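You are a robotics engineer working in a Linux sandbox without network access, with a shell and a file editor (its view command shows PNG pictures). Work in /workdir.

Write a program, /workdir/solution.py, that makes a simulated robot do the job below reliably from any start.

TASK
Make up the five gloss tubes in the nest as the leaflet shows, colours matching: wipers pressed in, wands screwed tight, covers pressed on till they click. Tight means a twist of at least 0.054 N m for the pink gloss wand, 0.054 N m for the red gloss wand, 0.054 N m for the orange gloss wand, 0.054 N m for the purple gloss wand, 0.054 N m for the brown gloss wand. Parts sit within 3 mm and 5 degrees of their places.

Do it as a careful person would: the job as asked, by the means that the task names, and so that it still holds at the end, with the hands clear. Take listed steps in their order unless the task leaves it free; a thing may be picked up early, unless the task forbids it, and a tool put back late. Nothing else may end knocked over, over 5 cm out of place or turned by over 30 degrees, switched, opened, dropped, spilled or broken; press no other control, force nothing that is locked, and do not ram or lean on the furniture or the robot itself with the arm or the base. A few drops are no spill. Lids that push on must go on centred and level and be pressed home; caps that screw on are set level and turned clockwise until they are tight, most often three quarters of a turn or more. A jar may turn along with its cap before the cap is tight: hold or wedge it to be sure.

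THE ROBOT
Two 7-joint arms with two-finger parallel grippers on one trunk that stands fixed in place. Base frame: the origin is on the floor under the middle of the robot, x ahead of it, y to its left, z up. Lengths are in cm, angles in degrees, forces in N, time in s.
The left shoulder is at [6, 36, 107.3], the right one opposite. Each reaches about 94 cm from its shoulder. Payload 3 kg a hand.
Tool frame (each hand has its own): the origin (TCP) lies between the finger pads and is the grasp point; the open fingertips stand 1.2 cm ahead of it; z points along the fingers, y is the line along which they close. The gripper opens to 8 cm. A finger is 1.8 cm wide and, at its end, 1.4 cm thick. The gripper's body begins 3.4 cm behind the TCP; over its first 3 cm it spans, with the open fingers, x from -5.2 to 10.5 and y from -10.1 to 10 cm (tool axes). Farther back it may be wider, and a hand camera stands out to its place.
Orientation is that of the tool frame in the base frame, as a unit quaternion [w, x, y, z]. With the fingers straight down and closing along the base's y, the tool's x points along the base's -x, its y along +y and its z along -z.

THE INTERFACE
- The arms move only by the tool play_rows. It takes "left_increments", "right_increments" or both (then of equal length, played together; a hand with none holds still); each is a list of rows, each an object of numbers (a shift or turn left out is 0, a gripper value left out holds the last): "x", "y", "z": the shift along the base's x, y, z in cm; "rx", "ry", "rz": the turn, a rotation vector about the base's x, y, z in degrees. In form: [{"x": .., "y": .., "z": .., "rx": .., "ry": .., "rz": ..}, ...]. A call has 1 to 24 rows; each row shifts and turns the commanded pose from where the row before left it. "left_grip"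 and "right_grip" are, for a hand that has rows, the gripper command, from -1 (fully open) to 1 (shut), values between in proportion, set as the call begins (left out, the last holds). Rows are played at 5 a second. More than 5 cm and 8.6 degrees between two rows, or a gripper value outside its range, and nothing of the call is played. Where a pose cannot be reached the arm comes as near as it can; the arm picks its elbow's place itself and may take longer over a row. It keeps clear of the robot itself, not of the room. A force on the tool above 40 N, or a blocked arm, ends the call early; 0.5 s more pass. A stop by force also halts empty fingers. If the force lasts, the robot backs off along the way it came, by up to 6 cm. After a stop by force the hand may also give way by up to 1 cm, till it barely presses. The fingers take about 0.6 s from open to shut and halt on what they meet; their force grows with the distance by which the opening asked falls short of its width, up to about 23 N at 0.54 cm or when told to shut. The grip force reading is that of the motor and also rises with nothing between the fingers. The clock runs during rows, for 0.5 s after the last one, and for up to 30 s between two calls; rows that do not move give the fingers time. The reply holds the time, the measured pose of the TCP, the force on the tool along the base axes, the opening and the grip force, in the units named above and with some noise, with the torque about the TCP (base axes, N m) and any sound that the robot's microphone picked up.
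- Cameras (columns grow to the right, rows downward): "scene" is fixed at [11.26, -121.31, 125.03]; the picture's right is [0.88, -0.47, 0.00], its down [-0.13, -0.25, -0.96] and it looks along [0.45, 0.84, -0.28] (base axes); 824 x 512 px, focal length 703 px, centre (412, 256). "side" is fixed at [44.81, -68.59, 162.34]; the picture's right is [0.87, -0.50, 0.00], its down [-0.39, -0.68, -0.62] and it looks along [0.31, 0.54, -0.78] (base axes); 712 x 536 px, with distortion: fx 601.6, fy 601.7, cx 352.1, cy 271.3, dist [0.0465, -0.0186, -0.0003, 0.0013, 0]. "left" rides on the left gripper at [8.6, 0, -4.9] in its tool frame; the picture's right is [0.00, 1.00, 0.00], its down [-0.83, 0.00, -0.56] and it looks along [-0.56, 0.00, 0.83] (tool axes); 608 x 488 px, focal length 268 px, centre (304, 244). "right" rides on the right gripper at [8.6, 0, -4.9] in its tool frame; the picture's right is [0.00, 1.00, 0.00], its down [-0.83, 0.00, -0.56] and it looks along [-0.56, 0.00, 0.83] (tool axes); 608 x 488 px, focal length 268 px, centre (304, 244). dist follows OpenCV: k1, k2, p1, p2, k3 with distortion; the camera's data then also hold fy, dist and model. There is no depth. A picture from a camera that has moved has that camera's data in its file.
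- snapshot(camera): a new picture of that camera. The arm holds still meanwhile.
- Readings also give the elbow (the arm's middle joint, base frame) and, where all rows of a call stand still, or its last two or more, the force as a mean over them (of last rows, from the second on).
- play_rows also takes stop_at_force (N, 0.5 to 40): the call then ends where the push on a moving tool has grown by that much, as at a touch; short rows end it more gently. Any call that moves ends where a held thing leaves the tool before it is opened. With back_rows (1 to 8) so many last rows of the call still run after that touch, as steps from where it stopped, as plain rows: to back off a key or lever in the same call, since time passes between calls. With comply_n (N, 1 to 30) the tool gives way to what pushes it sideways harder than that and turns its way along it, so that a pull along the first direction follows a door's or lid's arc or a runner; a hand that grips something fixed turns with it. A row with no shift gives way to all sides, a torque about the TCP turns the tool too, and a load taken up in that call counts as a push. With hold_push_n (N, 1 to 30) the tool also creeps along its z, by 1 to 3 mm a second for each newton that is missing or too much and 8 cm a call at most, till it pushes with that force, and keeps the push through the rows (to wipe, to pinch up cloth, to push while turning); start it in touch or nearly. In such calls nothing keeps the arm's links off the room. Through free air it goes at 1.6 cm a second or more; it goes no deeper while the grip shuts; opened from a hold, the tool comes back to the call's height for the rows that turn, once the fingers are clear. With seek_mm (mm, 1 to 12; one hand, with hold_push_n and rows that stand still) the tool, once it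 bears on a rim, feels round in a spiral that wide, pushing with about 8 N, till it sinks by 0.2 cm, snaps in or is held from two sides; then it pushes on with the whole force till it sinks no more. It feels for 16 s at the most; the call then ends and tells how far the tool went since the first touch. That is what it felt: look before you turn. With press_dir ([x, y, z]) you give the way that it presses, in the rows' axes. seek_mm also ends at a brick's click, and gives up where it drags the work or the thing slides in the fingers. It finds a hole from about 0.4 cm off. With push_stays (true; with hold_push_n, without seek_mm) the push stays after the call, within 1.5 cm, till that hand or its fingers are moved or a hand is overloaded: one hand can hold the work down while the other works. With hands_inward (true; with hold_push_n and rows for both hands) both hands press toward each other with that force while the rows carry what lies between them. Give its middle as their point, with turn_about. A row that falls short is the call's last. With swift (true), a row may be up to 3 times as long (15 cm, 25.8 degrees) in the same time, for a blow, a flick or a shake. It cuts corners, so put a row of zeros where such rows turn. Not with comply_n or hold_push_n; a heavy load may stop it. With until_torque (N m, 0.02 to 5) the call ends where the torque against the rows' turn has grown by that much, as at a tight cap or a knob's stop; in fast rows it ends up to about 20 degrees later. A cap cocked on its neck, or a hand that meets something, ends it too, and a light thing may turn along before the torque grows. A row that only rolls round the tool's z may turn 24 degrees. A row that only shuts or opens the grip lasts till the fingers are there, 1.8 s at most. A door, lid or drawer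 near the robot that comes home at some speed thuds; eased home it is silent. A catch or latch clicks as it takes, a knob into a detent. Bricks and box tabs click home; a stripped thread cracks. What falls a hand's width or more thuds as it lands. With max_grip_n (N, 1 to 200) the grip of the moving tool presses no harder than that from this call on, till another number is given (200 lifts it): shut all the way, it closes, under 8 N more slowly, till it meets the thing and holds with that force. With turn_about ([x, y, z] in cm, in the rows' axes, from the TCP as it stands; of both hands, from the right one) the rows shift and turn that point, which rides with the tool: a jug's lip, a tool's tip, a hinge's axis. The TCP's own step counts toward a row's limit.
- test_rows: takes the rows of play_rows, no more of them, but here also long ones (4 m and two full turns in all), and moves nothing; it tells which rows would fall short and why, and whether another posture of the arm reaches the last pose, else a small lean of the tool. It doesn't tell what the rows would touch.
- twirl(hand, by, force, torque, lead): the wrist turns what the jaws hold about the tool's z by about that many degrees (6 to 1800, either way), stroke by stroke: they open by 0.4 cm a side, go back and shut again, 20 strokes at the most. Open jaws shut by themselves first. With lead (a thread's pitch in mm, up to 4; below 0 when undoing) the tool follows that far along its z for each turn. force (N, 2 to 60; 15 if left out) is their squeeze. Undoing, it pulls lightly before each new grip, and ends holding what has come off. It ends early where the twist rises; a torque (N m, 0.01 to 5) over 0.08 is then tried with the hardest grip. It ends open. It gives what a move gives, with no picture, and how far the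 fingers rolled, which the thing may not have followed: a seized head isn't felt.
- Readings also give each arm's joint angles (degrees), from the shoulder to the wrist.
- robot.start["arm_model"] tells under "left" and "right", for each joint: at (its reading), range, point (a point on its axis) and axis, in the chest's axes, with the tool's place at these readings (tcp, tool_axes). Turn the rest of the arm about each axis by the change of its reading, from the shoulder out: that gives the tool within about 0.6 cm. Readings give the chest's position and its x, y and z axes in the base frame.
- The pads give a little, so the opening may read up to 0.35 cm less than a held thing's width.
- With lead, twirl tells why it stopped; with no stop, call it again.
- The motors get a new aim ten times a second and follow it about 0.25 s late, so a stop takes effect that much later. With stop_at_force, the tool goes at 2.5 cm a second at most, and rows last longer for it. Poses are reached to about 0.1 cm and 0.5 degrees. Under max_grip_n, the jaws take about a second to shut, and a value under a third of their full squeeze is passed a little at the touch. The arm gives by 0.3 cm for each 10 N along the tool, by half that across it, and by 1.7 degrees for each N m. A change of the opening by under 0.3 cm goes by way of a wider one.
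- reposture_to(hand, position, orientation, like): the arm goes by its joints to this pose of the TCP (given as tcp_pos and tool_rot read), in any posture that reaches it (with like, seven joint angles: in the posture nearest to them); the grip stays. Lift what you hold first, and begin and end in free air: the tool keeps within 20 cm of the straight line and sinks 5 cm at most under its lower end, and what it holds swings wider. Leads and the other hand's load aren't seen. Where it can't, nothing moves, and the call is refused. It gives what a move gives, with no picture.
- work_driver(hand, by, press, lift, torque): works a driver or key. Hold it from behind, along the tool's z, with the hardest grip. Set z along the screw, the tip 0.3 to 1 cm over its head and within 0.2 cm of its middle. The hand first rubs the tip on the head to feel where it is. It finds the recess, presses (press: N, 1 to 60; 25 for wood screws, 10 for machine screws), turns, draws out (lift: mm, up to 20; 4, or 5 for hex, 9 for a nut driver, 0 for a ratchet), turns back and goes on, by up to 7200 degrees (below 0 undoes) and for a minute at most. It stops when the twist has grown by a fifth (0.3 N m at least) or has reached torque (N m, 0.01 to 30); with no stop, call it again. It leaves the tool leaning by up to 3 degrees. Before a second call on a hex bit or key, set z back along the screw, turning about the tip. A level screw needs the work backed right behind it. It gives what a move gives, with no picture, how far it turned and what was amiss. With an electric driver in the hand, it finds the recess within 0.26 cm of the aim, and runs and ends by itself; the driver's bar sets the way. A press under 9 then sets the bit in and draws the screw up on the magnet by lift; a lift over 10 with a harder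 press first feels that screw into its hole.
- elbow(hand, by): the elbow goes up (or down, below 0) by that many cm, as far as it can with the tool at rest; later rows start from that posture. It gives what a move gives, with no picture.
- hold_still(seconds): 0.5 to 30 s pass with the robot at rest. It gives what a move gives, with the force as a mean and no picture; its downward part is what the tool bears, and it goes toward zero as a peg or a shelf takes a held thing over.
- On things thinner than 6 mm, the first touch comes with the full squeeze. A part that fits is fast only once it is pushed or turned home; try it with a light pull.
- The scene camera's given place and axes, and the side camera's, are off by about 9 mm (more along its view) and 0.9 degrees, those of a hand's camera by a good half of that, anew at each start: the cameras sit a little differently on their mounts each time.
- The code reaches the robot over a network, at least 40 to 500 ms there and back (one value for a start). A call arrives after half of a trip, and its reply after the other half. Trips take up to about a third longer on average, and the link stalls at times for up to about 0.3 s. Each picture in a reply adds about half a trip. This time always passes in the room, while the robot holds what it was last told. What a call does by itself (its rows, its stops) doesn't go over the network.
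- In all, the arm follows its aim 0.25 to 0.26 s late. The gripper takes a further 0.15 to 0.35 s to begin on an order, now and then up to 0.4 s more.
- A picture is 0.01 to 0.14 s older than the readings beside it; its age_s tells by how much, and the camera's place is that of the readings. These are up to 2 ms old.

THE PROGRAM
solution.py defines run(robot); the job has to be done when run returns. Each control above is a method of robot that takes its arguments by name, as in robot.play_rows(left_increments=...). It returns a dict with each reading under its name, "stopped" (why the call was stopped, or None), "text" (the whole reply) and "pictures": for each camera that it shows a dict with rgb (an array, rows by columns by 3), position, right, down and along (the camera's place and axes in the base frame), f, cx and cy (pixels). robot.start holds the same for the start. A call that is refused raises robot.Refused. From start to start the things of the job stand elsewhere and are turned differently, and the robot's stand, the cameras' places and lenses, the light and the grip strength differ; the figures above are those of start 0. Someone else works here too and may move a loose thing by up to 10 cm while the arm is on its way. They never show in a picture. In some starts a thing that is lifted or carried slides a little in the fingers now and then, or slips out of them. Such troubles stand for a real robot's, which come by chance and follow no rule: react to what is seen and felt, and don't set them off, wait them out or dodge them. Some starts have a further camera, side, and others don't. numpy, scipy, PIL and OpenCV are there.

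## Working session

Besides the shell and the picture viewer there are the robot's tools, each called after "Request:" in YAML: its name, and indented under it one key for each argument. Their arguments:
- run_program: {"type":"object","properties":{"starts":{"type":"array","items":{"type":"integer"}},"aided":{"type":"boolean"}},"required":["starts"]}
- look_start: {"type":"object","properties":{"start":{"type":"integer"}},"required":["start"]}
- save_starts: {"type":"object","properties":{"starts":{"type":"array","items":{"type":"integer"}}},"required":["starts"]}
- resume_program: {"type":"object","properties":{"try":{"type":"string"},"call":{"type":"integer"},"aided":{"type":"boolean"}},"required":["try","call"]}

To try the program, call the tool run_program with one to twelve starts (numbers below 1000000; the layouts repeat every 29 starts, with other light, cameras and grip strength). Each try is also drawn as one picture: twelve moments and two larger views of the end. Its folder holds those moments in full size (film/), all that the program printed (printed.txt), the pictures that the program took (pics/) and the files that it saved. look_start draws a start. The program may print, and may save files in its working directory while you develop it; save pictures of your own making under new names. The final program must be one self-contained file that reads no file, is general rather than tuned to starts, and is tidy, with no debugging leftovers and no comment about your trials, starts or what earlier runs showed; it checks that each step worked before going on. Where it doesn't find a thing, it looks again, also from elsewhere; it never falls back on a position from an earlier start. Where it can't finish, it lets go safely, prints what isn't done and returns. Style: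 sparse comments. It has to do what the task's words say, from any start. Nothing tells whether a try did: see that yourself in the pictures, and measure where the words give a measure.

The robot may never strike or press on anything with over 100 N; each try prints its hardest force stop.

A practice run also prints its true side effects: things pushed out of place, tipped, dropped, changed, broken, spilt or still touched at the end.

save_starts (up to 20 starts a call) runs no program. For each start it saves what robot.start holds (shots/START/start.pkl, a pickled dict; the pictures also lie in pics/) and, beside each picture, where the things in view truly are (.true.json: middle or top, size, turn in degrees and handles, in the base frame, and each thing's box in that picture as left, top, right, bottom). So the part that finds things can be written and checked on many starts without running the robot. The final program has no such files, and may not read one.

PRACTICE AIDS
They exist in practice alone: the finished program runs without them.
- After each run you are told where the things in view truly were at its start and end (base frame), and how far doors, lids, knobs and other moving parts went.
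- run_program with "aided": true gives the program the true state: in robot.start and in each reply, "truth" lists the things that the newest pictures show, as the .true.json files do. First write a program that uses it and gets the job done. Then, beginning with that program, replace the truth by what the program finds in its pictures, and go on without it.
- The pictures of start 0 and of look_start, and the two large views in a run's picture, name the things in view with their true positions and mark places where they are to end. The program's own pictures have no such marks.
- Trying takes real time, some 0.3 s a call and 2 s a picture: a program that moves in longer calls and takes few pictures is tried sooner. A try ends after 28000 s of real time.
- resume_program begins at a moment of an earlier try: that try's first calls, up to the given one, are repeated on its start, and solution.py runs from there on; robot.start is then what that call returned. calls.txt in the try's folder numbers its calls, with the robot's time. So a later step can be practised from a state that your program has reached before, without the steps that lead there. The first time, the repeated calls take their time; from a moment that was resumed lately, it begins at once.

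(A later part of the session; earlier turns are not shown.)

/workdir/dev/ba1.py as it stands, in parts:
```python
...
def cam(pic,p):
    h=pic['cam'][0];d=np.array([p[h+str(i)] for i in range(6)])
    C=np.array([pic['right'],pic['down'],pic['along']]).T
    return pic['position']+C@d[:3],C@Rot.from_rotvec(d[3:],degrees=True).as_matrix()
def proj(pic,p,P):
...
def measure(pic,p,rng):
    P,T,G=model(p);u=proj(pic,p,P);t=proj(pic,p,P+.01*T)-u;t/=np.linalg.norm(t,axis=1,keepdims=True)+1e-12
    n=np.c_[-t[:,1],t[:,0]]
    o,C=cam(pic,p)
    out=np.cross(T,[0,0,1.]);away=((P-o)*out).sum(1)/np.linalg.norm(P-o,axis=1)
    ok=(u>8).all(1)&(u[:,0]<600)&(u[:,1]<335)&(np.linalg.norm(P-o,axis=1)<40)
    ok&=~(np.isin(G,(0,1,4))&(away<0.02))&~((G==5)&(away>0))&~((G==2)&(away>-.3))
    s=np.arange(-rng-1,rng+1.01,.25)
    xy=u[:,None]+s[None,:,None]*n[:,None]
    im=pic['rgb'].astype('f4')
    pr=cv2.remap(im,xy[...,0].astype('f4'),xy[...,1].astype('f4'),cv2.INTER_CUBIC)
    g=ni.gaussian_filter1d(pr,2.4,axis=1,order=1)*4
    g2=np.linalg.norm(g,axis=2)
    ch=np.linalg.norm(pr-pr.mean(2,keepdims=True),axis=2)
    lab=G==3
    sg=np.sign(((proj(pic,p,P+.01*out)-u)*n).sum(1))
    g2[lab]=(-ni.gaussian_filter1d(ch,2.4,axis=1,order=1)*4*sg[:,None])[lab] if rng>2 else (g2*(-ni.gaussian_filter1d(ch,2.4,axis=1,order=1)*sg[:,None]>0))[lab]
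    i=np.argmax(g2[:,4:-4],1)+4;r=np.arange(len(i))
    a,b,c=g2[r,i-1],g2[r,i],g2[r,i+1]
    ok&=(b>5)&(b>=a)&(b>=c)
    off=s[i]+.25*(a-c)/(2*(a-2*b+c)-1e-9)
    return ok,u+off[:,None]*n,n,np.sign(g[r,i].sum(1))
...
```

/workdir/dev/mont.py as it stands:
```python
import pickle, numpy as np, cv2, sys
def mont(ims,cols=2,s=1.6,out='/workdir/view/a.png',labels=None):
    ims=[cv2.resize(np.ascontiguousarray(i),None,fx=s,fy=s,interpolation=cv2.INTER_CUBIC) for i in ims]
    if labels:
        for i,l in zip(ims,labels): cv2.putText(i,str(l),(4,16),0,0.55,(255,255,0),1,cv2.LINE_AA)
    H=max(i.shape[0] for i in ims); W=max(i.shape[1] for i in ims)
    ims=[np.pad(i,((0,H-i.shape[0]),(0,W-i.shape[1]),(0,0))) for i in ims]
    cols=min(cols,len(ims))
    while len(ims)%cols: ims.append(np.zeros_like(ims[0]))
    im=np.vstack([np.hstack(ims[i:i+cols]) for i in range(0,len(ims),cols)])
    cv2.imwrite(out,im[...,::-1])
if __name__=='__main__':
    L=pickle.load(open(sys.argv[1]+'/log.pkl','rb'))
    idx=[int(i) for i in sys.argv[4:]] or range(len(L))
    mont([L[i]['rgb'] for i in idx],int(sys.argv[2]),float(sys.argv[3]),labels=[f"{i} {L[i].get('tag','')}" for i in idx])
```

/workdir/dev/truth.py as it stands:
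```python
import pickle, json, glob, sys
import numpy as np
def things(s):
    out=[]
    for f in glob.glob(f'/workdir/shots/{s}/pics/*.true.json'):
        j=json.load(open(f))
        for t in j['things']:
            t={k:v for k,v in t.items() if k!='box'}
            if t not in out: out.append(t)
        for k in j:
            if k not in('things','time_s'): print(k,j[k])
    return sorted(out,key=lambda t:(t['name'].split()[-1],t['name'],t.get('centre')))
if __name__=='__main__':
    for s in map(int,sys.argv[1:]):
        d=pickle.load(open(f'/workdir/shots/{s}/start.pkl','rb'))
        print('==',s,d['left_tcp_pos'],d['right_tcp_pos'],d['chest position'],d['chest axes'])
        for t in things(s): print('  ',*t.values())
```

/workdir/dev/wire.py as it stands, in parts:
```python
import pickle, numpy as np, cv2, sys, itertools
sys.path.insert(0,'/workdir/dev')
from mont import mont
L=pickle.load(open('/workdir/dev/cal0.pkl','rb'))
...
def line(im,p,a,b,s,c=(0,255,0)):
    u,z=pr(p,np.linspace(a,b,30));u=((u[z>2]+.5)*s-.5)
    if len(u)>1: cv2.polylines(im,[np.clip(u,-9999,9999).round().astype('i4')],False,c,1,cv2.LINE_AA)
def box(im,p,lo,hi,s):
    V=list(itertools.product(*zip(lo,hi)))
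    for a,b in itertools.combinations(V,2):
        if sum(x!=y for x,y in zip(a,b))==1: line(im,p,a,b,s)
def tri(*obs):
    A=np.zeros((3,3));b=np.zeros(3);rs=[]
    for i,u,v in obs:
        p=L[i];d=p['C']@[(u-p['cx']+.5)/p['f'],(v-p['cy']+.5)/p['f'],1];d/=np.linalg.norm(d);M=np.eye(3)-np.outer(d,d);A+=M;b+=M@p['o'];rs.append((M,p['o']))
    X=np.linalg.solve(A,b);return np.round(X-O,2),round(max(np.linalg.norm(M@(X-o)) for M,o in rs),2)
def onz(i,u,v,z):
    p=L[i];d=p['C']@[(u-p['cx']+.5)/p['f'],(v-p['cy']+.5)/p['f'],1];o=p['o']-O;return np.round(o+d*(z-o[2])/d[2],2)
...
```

View /workdir/view/a.png

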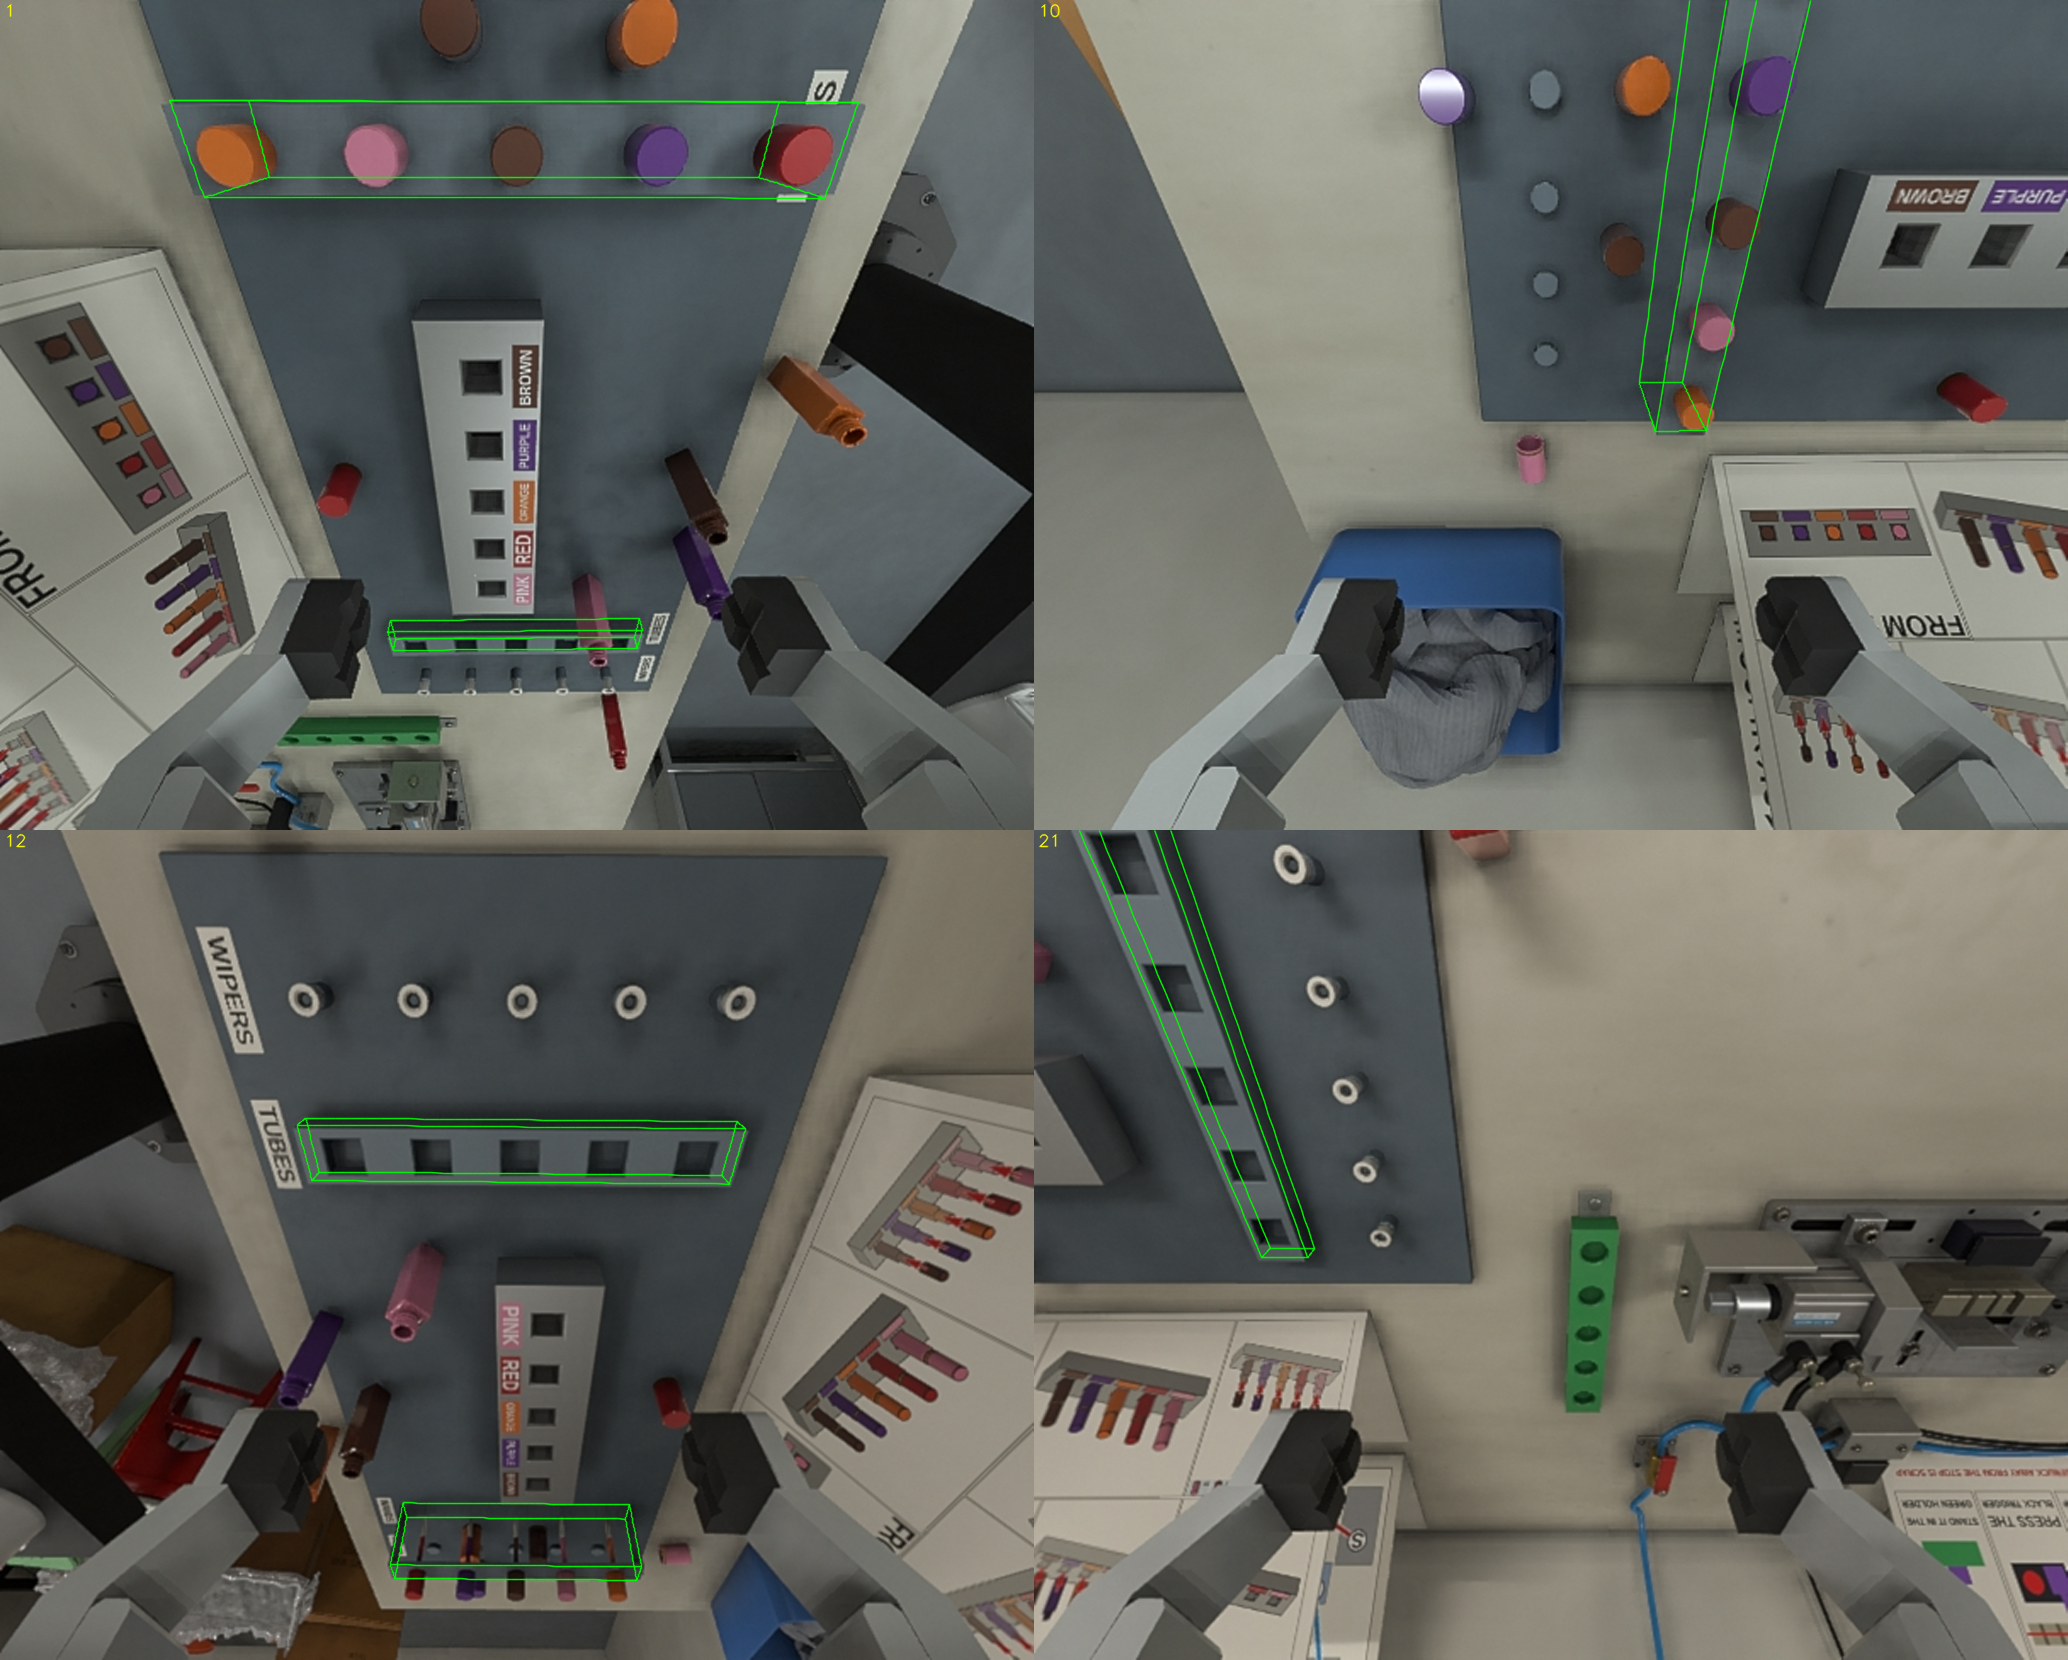

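```bash
cd /workdir; python3 - <<'E'
import sys; sys.path.insert(0,'dev')
from wire import *
def A(i,u,v):
    k=[1,10,12,21].index(i); return i,(u-1034*(k%2))/1.7,(v-830*(k//2))/1.7
print('leaflet foot R',tri(A(1,162,252),A(10,1710,456)))
print('leaflet foot L',tri(A(12,870,1077),A(21,1368,1311)))
print('table front',onz(*A(1,975,0),-.9),onz(*A(12,62,830),-.9))
print('table right',onz(*A(10,1062,0),-.9),onz(*A(10,1310,535),-.9))
print('bin',onz(*A(10,1340,530),-.9),onz(*A(10,1560,532),-.9), tri(A(10,1555,610),A(12,735,1640)))
print('green',onz(*A(21,1572,1217),-.9),onz(*A(21,1615,1217),-.9),tri(A(21,1618,1230),A(1,440,744)),onz(*A(21,1595,1191),-.9))
print('press',onz(*A(21,1765,1200),-.9),tri(A(21,1698,1268),A(1,447,800)))
print('pegs',onz(*A(10,1545,90),.3),onz(*A(10,1545,354),.3),onz(*A(10,1561,90),.3))
M=pickle.load(open('runs/003_start0/log.pkl','rb'))
d=np.array([-.785,-.252,-.27,-.223,.642,-.064])
for p in M[3:5]:
    C=np.array([p['right'],p['down'],p['along']]).T
    from scipy.spatial.transform import Rotation as Rot
    L.append(dict(p,o=p['position']+C@d[:3],C=C@Rot.from_rotvec(d[3:],degrees=True).as_matrix()))
B=lambda i,u,v:(22+i,(u-1034*i)/1.7,v/1.7)
print(tri(B(0,661,114),B(1,1366,117)),tri(B(0,430,424),B(1,1194,428)),tri(B(0,443,631),B(1,1253,638)))
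E
cat > dev/wire_model.py <<'E'
box(im,p,(-12.8,-23.1,0),(12.8,-19.9,6),s)
box(im,p,(-12.5,19.8,0),(12.5,23.2,1.2),s)
E
```

```text
leaflet foot R (array([ 20.46, -15.85,  -1.15]), np.float64(0.06))
leaflet foot L (array([19.76, 25.51, -0.83]), np.float64(0.01))
table front [-20.51 -26.83  -0.9 ] [-20.46  35.73  -0.9 ]
table right [ -8.5 -53.5  -0.9] [ 30.1 -52.7  -0.9]
bin [ 29.41 -49.64  -0.9 ] [ 29.78 -28.58  -0.9 ] (array([ 23.72, -29.28,   9.98]), np.float64(0.97))
green [10.22 42.98 -0.9 ] [10.2  46.24 -0.9 ] (array([ 9.8 , 46.14,  1.41]), np.float64(0.1)) [ 8.   44.59 -0.9 ]
press [ 8.69 57.25 -0.9 ] (array([ 8.99, 50.31,  6.32]), np.float64(0.48))
pegs [ -4.99 -29.95   0.3 ] [ 10.07 -29.98   0.3 ] [ -5.   -29.13   0.3 ]
(array([32.81,  4.75, 22.97]), np.float64(0.02)) (array([26.17, 14.72, 11.62]), np.float64(0.01)) (array([19.77, 14.81, -0.04]), np.float64(0.03))
```

```bash
cd /workdir; for g in 1.6 2.2; do sed "s/im=pic\['rgb'\].astype('f4')/im=((pic['rgb']\/128.)**$g*128).astype('f4')/; /^print('per view/,\$d; s/^pickle.dump.*//; s/^mont(ims.*//" dev/ba1.py > /tmp/b.py; python3 /tmp/b.py k1 df dcx dcy | sed -n '7,8p;10,15p'; done
python3 - <<'E'
import sys; sys.path.insert(0,'/workdir/dev')
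from wire import *
def A(i,u,v):
    k=[1,10,12,21].index(i); return i,(u-1034*(k%2)+.5)/1.7-.5,(v-830*(k//2)+.5)/1.7-.5
for c in [(196,927),(229,927),(263,1053),(234,1053),(251,1100),(278,1100),(302,1188),(277,1188)]: print(onz(*A(12,*c),0))
for c in [(816,70),(848,70),(806,202),(777,202)]: print(onz(*A(1,*c),0))
E
```

```text
1.5 3552 0.16998385329314725
{'nz': 79.14, 'nx0': 69.037, 'nx1': 75.99, 'ny0': -24.384, 'ny1': 2.551, 'px': 72.553, 'py': -10.9, 'pitch': 5.002, 'ph': 1.209, 'lx0': 69.024, 'lx1': 70.73, 'lh': 2.103, 'lz': 79.135, 'ly': -10.932, 'bz': 75.834, 'bx0': 54.562, 'bx1': 86.533, 'by0': -45.924, 'by1': 24.076, 'wz': 78.32, 'wr': 0.65, 'wx': 70.531, 'wy': 18.571, 'wp': 4.997, 'tz': 77.504, 'tx': 70.787, 'ty': 10.3, 'th': 1.395, 'yaw': 0.096, 'k1': 0.0, 'df': 0.0, 'dcx': 0.0, 'dcy': 0.0, 'bias': -0.126, 'l0': 0.231, 'l1': -0.256, 'l2': -0.091, 'l3': 0.152, 'l4': 0.151, 'l5': -0.547, 'r0': -0.787, 'r1': -0.268, 'r2': -0.247, 'r3': -0.226, 'r4': 0.651, 'r5': -0.07}
0 588 0.17303302810516136
1 643 0.15004271470917938
2 207 0.1417398622132381
3 1585 0.195919224698265
4 252 0.12310132958950525
5 277 0.16559131721882037
1.5 3566 0.17584201363751456
{'nz': 79.155, 'nx0': 69.037, 'nx1': 75.984, 'ny0': -24.38, 'ny1': 2.546, 'px': 72.554, 'py': -10.899, 'pitch': 5.003, 'ph': 1.216, 'lx0': 69.024, 'lx1': 70.73, 'lh': 2.104, 'lz': 79.147, 'ly': -10.931, 'bz': 75.851, 'bx0': 54.568, 'bx1': 86.527, 'by0': -45.919, 'by1': 24.071, 'wz': 78.332, 'wr': 0.647, 'wx': 70.531, 'wy': 18.571, 'wp': 4.996, 'tz': 77.501, 'tx': 70.512, 'ty': 10.573, 'th': 1.117, 'yaw': 0.098, 'k1': 0.0, 'df': 0.0, 'dcx': 0.0, 'dcy': 0.0, 'bias': -0.091, 'l0': 0.229, 'l1': -0.249, 'l2': -0.097, 'l3': 0.153, 'l4': 0.153, 'l5': -0.54, 'r0': -0.787, 'r1': -0.266, 'r2': -0.257, 'r3': -0.238, 'r4': 0.655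, 'r5': -0.075}
0 588 0.16443566521815117
1 644 0.15474402147201735
2 207 0.14444402215567942
3 1563 0.21206904738334315
4 251 0.12531583825982578
5 313 0.17426769219571886
[-15.36  32.24   0.  ]
[-13.81  32.25   0.  ]
[-13.88  26.7    0.  ]
[-15.44  26.69   0.  ]
[-15.32  24.18   0.  ]
[-13.79  24.2    0.  ]
[-13.83  18.65   0.  ]
[-15.42  18.64  -0.  ]
[-13.83 -24.29  -0.  ]
[-15.31 -24.3    0.  ]
[-15.39 -18.72   0.  ]
[-13.85 -18.72   0.  ]
```

```bash
cd /workdir; mkdir -p src; cat > src/10_basics.py <<'E'
"""Makes up five lip gloss tubes in the nest: tubes, wipers, wands, covers.

Lengths are in cm and angles in degrees. Parts and tools share one kind of pose:
a position, a yaw about the vertical and a lean about the level y axis that results.
"""
import itertools
import math
from dataclasses import dataclass, replace

import cv2
import numpy as np
from scipy import ndimage
from scipy.optimize import least_squares, linear_sum_assignment
from scipy.spatial.transform import Rotation

UP = np.array([0.0, 0.0, 1.0])
FINGERS_DOWN = np.diag([-1.0, 1.0, -1.0])


# ---------------------------------------------------------------- geometry

def wrap(angle, period=360.0):
    return (angle + period / 2) % period - period / 2


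def unit(v):
    return v / (np.linalg.norm(v, axis=-1, keepdims=True) + 1e-12)


def turn_matrix(vector):
    return Rotation.from_rotvec(vector, degrees=True).as_matrix()


class Pose:
    def __init__(self, pos, yaw=0.0, lean=0.0):
        self.pos, self.yaw, self.lean = np.array(pos, float), float(yaw), float(lean)
        cy, sy = math.cos(math.radians(yaw)), math.sin(math.radians(yaw))
        cl, sl = math.cos(math.radians(lean)), math.sin(math.radians(lean))
        self.axes = np.array([[cy * cl, -sy, cy * sl], [sy * cl, cy, sy * sl], [-sl, 0.0, cl]])

    def out(self, points):
        return np.asarray(points, float) @ self.axes.T + self.pos

    def into(self, points):
        return (np.asarray(points, float) - self.pos) @ self.axes

    def shifted(self, by):
        return Pose(self.pos + by, self.yaw, self.lean)

    def raised(self, by):
        return self.shifted(by * UP)

    def at_height(self, z):
        return self.raised(z - self.pos[2])


class Box:
    def __init__(self, pose, low, high):
        low, high = np.array(low, float), np.array(high, float)
        self.pose = Pose(pose.out((low + high) / 2), pose.yaw, pose.lean)
        self.half = np.abs(high - low) / 2

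    def corners(self, grow=0.0):
        signs = np.array(list(itertools.product((-1, 1), repeat=3)))
        return self.pose.out(signs * (self.half + grow))

    def distance(self, points):
        over = np.abs(self.pose.into(points)) - self.half
        return np.linalg.norm(np.maximum(over, 0), axis=-1) + np.minimum(over.max(-1), 0)

    def skin(self, spacing):
        ticks = [np.linspace(-h, h, math.ceil(2 * h / spacing) + 1) for h in self.half]
        grid = np.stack(np.meshgrid(*ticks), -1).reshape(-1, 3)
        return self.pose.out(grid[(np.abs(grid) > self.half - 1e-6).any(1)])

    def hides(self, eye, points):
        start = self.pose.into(eye)
        way = self.pose.into(points) - start + 1e-9
        first, second = (-self.half - start) / way, (self.half - start) / way
        enter, leave = np.minimum(first, second).max(-1), np.maximum(first, second).min(-1)
        return (enter < leave) & (enter < 0.995) & (leave > 0)


ORIGIN = Pose((0, 0, 0))


# ---------------------------------------------------------------- the workstation
# Board frame: from the middle of the board's top, x toward the leaflet.

BOARD_HEIGHT_GUESS = 76.0
BOARD = ((-16, -35, -0.9), (16, 35, 0))
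BENCH = ((-20.5, -53, -4), (55, 100, -0.9))
NEST = ((-1.5, -13.5, 0), (5.5, 13.5, 3.3))
WAND_RACK = ((-12.8, -23.1, 0), (12.8, -19.9, 6))
TUBE_RACK = ((-12.5, 19.7, 0), (12.5, 23.3, 1.6))
POCKETS = [(2.0, y, 0.8) for y in (10, 5, 0, -5, -10)]
WIPER_PINS = [(x, 29.5, 1.2) for x in (-10, -5, 0, 5, 10)]
WAND_HOLES = [(x, -21.5, 0.5) for x in (-10, -5, 0, 5, 10)]
NEST_LABELS = [((-1.35, y - 2.1, 3.3), (0.18, y + 2.1, 3.3)) for _, y, _ in POCKETS]
BOARD_LABELS = [((-15.37, y - 2.8, 0), (-13.83, y + 2.8, 0)) for y in (29.5, 21.5, -21.5, -30)]

E
cat > src/20_arm.py <<'E'

# ---------------------------------------------------------------- pictures

class View:
    """A hand camera's picture; mount is the correction to the camera's stated place."""

    def __init__(self, picture, arm):
        self.arm, self.tool, self.opening = arm, arm.pose, arm.opening
        self.light = (picture["rgb"].astype(np.float32) / 255) ** 2.2
        self.size = np.array(self.light.shape[1::-1])
        self.focal = picture["f"]
        self.centre = np.array([picture["cx"], picture["cy"]]) - 0.5
        self.stated_eye = np.array(picture["position"], float)
        self.stated_axes = np.array([picture[k] for k in ("right", "down", "along")], float).T
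        self.set_mount(arm.mount)

    def set_mount(self, mount):
        self.eye = self.stated_eye + self.stated_axes @ mount[:3]
        self.axes = self.stated_axes @ turn_matrix(mount[3:])

    def project(self, points):
        local = (points - self.eye) @ self.axes
        return local[..., :2] / np.maximum(local[..., 2:], 0.3) * self.focal + self.centre

    def shows(self, points, blockers=(), margin=3):
        pixels = self.project(points)
        seen = ((pixels > margin) & (pixels < self.size - 1 - margin)).all(-1)
        seen &= (points - self.eye) @ self.axes[:, 2] > 2
        for box in finger_boxes(self.tool, self.opening, 0.12) + list(blockers):
            seen[seen] = ~box.hides(self.eye, points[seen])
        return seen

    def sample(self, pixels, image=None):
        grid = np.atleast_3d(pixels[None] if pixels.ndim == 2 else pixels).astype(np.float32)
        image = self.light if image is None else image
        values = cv2.remap(image, grid, None, cv2.INTER_LINEAR, borderMode=cv2.BORDER_REPLICATE)
        return values[0] if pixels.ndim == 2 else values

    def profiles(self, pixels, normals, reach):
        """The colours along each normal, with their offsets in pixels."""
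        offsets = np.arange(-reach - 2, reach + 2.01, 0.25)
        return offsets, self.sample(pixels[:, None] + offsets[:, None] * normals[:, None])


def slope(profiles):
    return ndimage.gaussian_filter1d(profiles, 2.4, axis=1, order=1, mode="nearest") * 4


def peaks(offsets, strength, preference=1.0):
    """Offset and height of the best local maximum in each row."""
    crest = np.zeros(strength.shape, bool)
    crest[:, 8:-8] = ((strength >= np.roll(strength, 1, 1)) & (strength > np.roll(strength, -1, 1)))[:, 8:-8]
    rows = np.arange(len(strength))
    best = np.clip(np.argmax(strength * crest * preference, 1), 1, len(offsets) - 2)
    before, at, after = (strength[rows, best + k] for k in (-1, 0, 1))
    fine = np.clip((before - after) / (2 * (before - 2 * at + after) - 1e-12), -1, 1)
    return offsets[best] + 0.25 * fine, at * crest[rows, best], best


# ---------------------------------------------------------------- the arms
# A tool's pose has z from the fingertips to the wrist and the camera on its -x side.

def finger_boxes(tool, opening, grow=0.0):
    boxes = []
    for side in (-1, 1):
        for half, inner, outer, low, high in ((0.9, 0.0, 1.45, -1.2, 1.0), (1.05, 0.6, 2.6, 1.0, 3.8)):
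            boxes.append(Box(tool, (-half - grow, side * (opening / 2 + inner - grow), low - grow),
                             (half + grow, side * (opening / 2 + outer + grow), high + grow)))
    return boxes


class Arm:
    def __init__(self, robot, name, readings):
        self.robot, self.name, self.readings = robot, name, readings
        self.side = 1 if name == "left" else -1
        self.shoulder = np.add(readings["chest position"], readings["arm_model"][name]["point"][0])
        self.mount = np.zeros(6)
        self.sounds = []

    def call(self, control, **arguments):
        reply = getattr(self.robot, control)(**arguments)
        self.readings.update(reply)
        self.sounds += [line for line in reply["text"].splitlines() if line.startswith("heard")]
        return reply

    @property
    def opening(self):
        return self.readings[self.name + "_opening"]

    @property
    def axes(self):
        w, x, y, z = self.readings[self.name + "_tool_rot"]
        return Rotation.from_quat([x, y, z, w]).as_matrix() @ FINGERS_DOWN

    @property
    def pose(self):
        axes = self.axes
        return Pose(self.readings[self.name + "_tcp_pos"], math.degrees(math.atan2(-axes[0, 1], axes[1, 1])),
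                    math.degrees(math.atan2(-axes[2, 0], axes[2, 2])))

    @property
    def rest(self):
        return Pose(self.shoulder + (36, 8 * self.side, 2), -30 * self.side)

    def unwound(self, pose):
        """The pose's yaw, counted the way round that the wrist can follow."""
        dx, dy, _ = pose.pos - self.shoulder
        middle = math.degrees(math.atan2(dy, dx)) - 45 * self.side
        return middle + wrap(pose.yaw - middle)

    def rows_through(self, poses, step=4.0, turn=8.0):
        rows, last, axes = [], self.pose, self.axes
        for goal in poses:
            start = np.r_[last.pos, self.unwound(last), last.lean]
            way = np.r_[goal.pos, self.unwound(goal), goal.lean] - start
            count = max(1, math.ceil(np.linalg.norm(way[:3]) / step), math.ceil(np.linalg.norm(way[3:]) / turn))
            for k in range(1, count + 1):
                reached = Pose(goal.pos, *(start + way * k / count)[3:]).axes
                swing = Rotation.from_matrix(reached @ axes.T).as_rotvec(degrees=True)
                swing *= min(1.0, 1.06 * turn / (np.linalg.norm(swing) + 1e-9))
                rows.append(dict(zip(("x", "y", "z", "rx", "ry", "rz"), np.r_[way[:3] / count, swing].tolist())))
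                axes = turn_matrix(swing) @ axes
            last = goal
        return rows

    def play(self, rows, width=None, **options):
        """Plays the rows; tells whether they ran to their end."""
        if width is not None:
            options[self.name + "_grip"] = float(1 - width / 4)
        for first in range(0, len(rows), 24):
            options[self.name + "_increments"] = rows[first:first + 24]
            if self.call("play_rows", **options)["stopped"]:
                return False
        return True

    def move(self, *poses, step=4.0, **options):
        return self.play(self.rows_through(poses, step), **options)

    def look(self):
        return View(self.call("snapshot", camera=self.name)["pictures"][self.name], self)

E
cat > src/30_board.py <<'E'

# ---------------------------------------------------------------- finding the board

def guess_board(views):
    """Matches the dark board's outline on the light bench in a top-down mosaic."""
    cell = 0.5
    xs, ys = np.arange(5, 125, cell), np.arange(-85, 85, cell)
    ground = np.stack(np.broadcast_arrays(xs[:, None], ys[None, :], BOARD_HEIGHT_GUESS), -1)
    mosaic, count = np.zeros(ground.shape[:2], np.float32), np.zeros(ground.shape[:2], np.float32)
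    for view in views:
        grey = (view.light.mean(2) ** (1 / 2.2) * 255).astype(np.uint8)
        bright = cv2.threshold(grey, 0, 2, cv2.THRESH_OTSU)[1].astype(np.float32) - 1
        seen = view.shows(ground)
        mosaic += view.sample(view.project(ground), bright) * seen
        count += seen
    mosaic /= np.maximum(count, 1)
    ticks = np.arange(-42, 42.1, cell)
    patch = np.stack(np.broadcast_arrays(ticks[:, None], ticks[None, :], 0.0), -1)
    best_score, best = 0.45, None
    for yaw in range(-44, 45, 2):
        outside = (np.abs(Pose((0, 0, 0), yaw).into(patch)[..., :2]) - BOARD[1][:2]).max(-1)
        stencil = (np.sign(outside) * (np.abs(outside) < 3.2)).astype(np.float32)
        _, score, _, (j, i) = cv2.minMaxLoc(cv2.matchTemplate(mosaic, stencil / np.abs(stencil).sum(), cv2.TM_CCORR))
        if score > best_score:
            best_score, best = score, Pose((xs[i] + 42, ys[j] + 42, BOARD_HEIGHT_GUESS), yaw)
    return best


def board_edges():
    """Rows of: point, outward direction, sign of the step in brightness, whether it is a raised rim."""
    rows = []
    shapes = [(BOARD, 1.5, 1, True), (NEST, 0.8, -1, True)]
    shapes += [(label, 0.6, -1, False) for label in BOARD_LABELS]
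    shapes += [(label, 0.6, 1, False) for label in NEST_LABELS]
    for (low, high), spacing, sign, rim in shapes:
        for axis, end in itertools.product((0, 1), (-1, 1)):
            if (low, high) in NEST_LABELS and (axis, end) == (0, -1):
                continue
            for along in np.arange(low[1 - axis] + 0.4, high[1 - axis] - 0.39, spacing):
                point, outward = np.array(high, float), np.zeros(3)
                point[axis], point[1 - axis], outward[axis] = (high if end > 0 else low)[axis], along, end
                rows.append(np.r_[point, outward, sign, rim])
    return np.array(rows)


def measure_board_edges(view, board, edges, reach_cm):
    points, outward = board.out(edges[:, :3]), edges[:, 3:6] @ board.axes.T
    away = (unit(points - view.eye) * outward).sum(1)
    distance = np.linalg.norm(points - view.eye, axis=1)
    usable = view.shows(points, [Box(board, *NEST), Box(board, *WAND_RACK)], 8) & (distance < 50)
    usable &= (edges[:, 7] == 0) | (away > 0.0)
    if reach_cm > 0.3:
        usable &= edges[:, 7] == 1
    if usable.sum() < 5:
        return np.zeros((0, 3)), np.zeros((0, 2)), np.zeros((0, 2))
    edges, points, outward = edges[usable], points[usable], outward[usable]
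    pixels = view.project(points)
    along = unit(view.project(points + 0.01 * np.cross(UP, outward)) - pixels)
    across = view.project(points + 0.01 * outward) - pixels
    normals = unit(across - along * (across * along).sum(1, keepdims=True))
    reach = np.maximum(reach_cm * view.focal / distance[usable], 1.5)
    offsets, colours = view.profiles(pixels, normals, math.ceil(reach.max()))
    grey = colours[..., 1]
    found, strength, index = peaks(offsets, slope(grey) * edges[:, 6:7], np.abs(offsets) <= reach[:, None])
    clear = strength > 0.12 * grey[np.arange(len(grey)), index]
    return edges[clear, :3], (pixels + found[:, None] * normals)[clear], normals[clear]


def calibrate(views, board, reaches):
    """Fits the board's pose and the cameras' mounts to the board's edges; gives the pose and the misfit."""
    arms = list(dict.fromkeys(view.arm for view in views))
    edges = board_edges()

    def apply(values):
        for k, arm in enumerate(arms):
            arm.mount = values[4 + 6 * k:10 + 6 * k].copy()
        for view in views:
            view.set_mount(view.arm.mount)
        return Pose(values[:3], values[3])

    def misfit(values, measured):
        pose = apply(values)
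        errors = [((view.project(pose.out(points)) - pixels) * normals).sum(1)
                  for view, (points, pixels, normals) in zip(views, measured)]
        return np.concatenate(errors + [0.5 * values[4:]])

    for reach in reaches:
        measured = [measure_board_edges(view, board, edges, reach) for view in views]
        start = np.concatenate([board.pos, [board.yaw]] + [arm.mount for arm in arms])
        fit = least_squares(misfit, start, args=(measured,), loss="cauchy", f_scale=2.5 * reach, max_nfev=12)
        board = apply(fit.x)
    return board, float(np.median(np.abs(fit.fun)))


SURVEY = [(-12, 14, 27, 0, 0), (-8, 36, 22, 0, 15), (2, 24, 19, 50, 0), (-2, 7, 13, 0, -15),
          (-2, 16, 18, -90, -15), (0, 40, 22, -90, 0), (-3, 30, 20, -170, 0), (0, 8, 17, -180, 22)]

E
cat > dev/survey_tail.py <<'E'
import pickle, time
def run(robot):
    readings = dict(robot.start)
    arms = [Arm(robot, n, readings) for n in ("left", "right")]
    log=[]
    def keep(pic,arm): log.append(dict(pic,cam=arm.name,readings={k:v for k,v in readings.items() if k not in('pictures','text')}))
    views = [View(robot.start["pictures"][a.name], a) for a in arms]
    for a in arms: keep(robot.start["pictures"][a.name],a)
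    board = guess_board(views)
    arms[1].move(arms[1].rest,width=3.4)
    for arm in arms:
        for x,y,z,yaw,lean in SURVEY:
            goal=Pose(board.out((x,y*arm.side,z)),board.yaw+yaw*arm.side,lean)
            arm.move(goal,width=3.4)
            if np.linalg.norm(arm.pose.pos-goal.pos)>.5: print('short',arm.name,x,y,readings['text'].splitlines()[-4:])
            views.append(arm.look()); keep(readings['pictures'][arm.name],arm)
        arm.move(arm.rest)
    pickle.dump(log,open('log.pkl','wb'))
E
cat > dev/off.py <<'E'
import glob, sys, pickle, time, json
sys.path.insert(0,'/workdir/dev')
from mont import mont
for f in sorted(glob.glob('/workdir/src/*.py')): exec(compile(open(f).read(),f,'exec'))
np.set_printoptions(precision=2,suppress=True,linewidth=160)
E
python3 - <<'E'
import sys; sys.path.insert(0,'/workdir/dev')
from off import *
from truth import things
for s in range(29):
    d=pickle.load(open(f'/workdir/shots/{s}/start.pkl','rb'))
    arms=[Arm(None,n,d) for n in('left','right')]
    t=time.time(); b=guess_board([View(d['pictures'][a.name],a) for a in arms])
    w=[t for t in things(s) if t['name']=='red gloss wand'][0]['centre']
    print(s,b and (b.pos[:2]-[w[0]+10,w[1]+21.5],b.yaw),round(time.time()-t,2),d['pictures']['left']['f'],d['pictures']['right']['f'],d['pictures']['left']['rgb'].shape, 'dist' in d['pictures']['left'])
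E
```

```text
0 (array([0., 0.]), 0.0) 0.22 268.5 268.5 (488, 608, 3) False
1 (array([ 0. , -0.5]), 0.0) 0.2 268.5 268.5 (488, 608, 3) False
2 (array([0., 0.]), 0.0) 0.19 268.5 268.5 (488, 608, 3) False
3 (array([-0.5,  0. ]), 0.0) 0.19 268.5 268.5 (488, 608, 3) False
4 (array([0., 0.]), 0.0) 0.2 268.5 268.5 (488, 608, 3) False
5 (array([-0.5,  0.5]), 0.0) 0.2 268.5 268.5 (488, 608, 3) False
6 (array([-0.5,  0.5]), 0.0) 0.19 268.5 268.5 (488, 608, 3) False
7 (array([-0.5, -0.5]), 0.0) 0.2 268.5 268.5 (488, 608, 3) False
8 (array([0., 0.]), 0.0) 0.2 268.5 268.5 (488, 608, 3) False
9 (array([1.5, 0.5]), 0.0) 0.19 268.5 268.5 (488, 608, 3) False
10 (array([-0.5,  0.5]), 0.0) 0.2 268.5 268.5 (488, 608, 3) False
11 (array([-0.5,  0. ]), 0.0) 0.19 268.5 268.5 (488, 608, 3) False
12 (array([ 0.5, -0.5]), 0.0) 0.21 268.5 268.5 (488, 608, 3) False
13 (array([0. , 0.5]), 0.0) 0.19 268.5 268.5 (488, 608, 3) False
14 (array([-0.5, -0.5]), 0.0) 0.19 268.5 268.5 (488, 608, 3) False
15 (array([-0.5,  0. ]), 0.0) 0.19 268.5 268.5 (488, 608, 3) False
16 (array([0., 0.]), 0.0) 0.2 268.5 268.5 (488, 608, 3) False
17 (array([-0.5,  0. ]), 0.0) 0.2 268.5 268.5 (488, 608, 3) False
18 (array([0.5, 0. ]), 0.0) 0.19 268.5 268.5 (488, 608, 3) False
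19 (array([-1. ,  0.5]), 0.0) 0.19 268.5 268.5 (488, 608, 3) False
20 (array([-1.,  0.]), 0.0) 0.19 268.5 268.5 (488, 608, 3) False
21 (array([0.5, 0. ]), 0.0) 0.19 268.5 268.5 (488, 608, 3) False
22 (array([0., 0.]), 0.0) 0.19 268.5 268.5 (488, 608, 3) False
23 (array([0., 0.]), 0.0) 0.19 268.5 268.5 (488, 608, 3) False
24 (array([0. , 0.5]), 0.0) 0.19 268.5 268.5 (488, 608, 3) False
25 (array([0. , 0.5]), 0.0) 0.2 268.5 268.5 (488, 608, 3) False
26 (array([-0.5,  0. ]), 0.0) 0.2 268.5 268.5 (488, 608, 3) False
27 (array([0., 0.]), 0.0) 0.19 268.5 268.5 (488, 608, 3) False
28 (array([-0.5,  0. ]), 0.0) 0.19 268.5 268.5 (488, 608, 3) False
```

```bash
cd /workdir; cat src/*.py dev/survey_tail.py > solution.py
```

```text
(no output)
```

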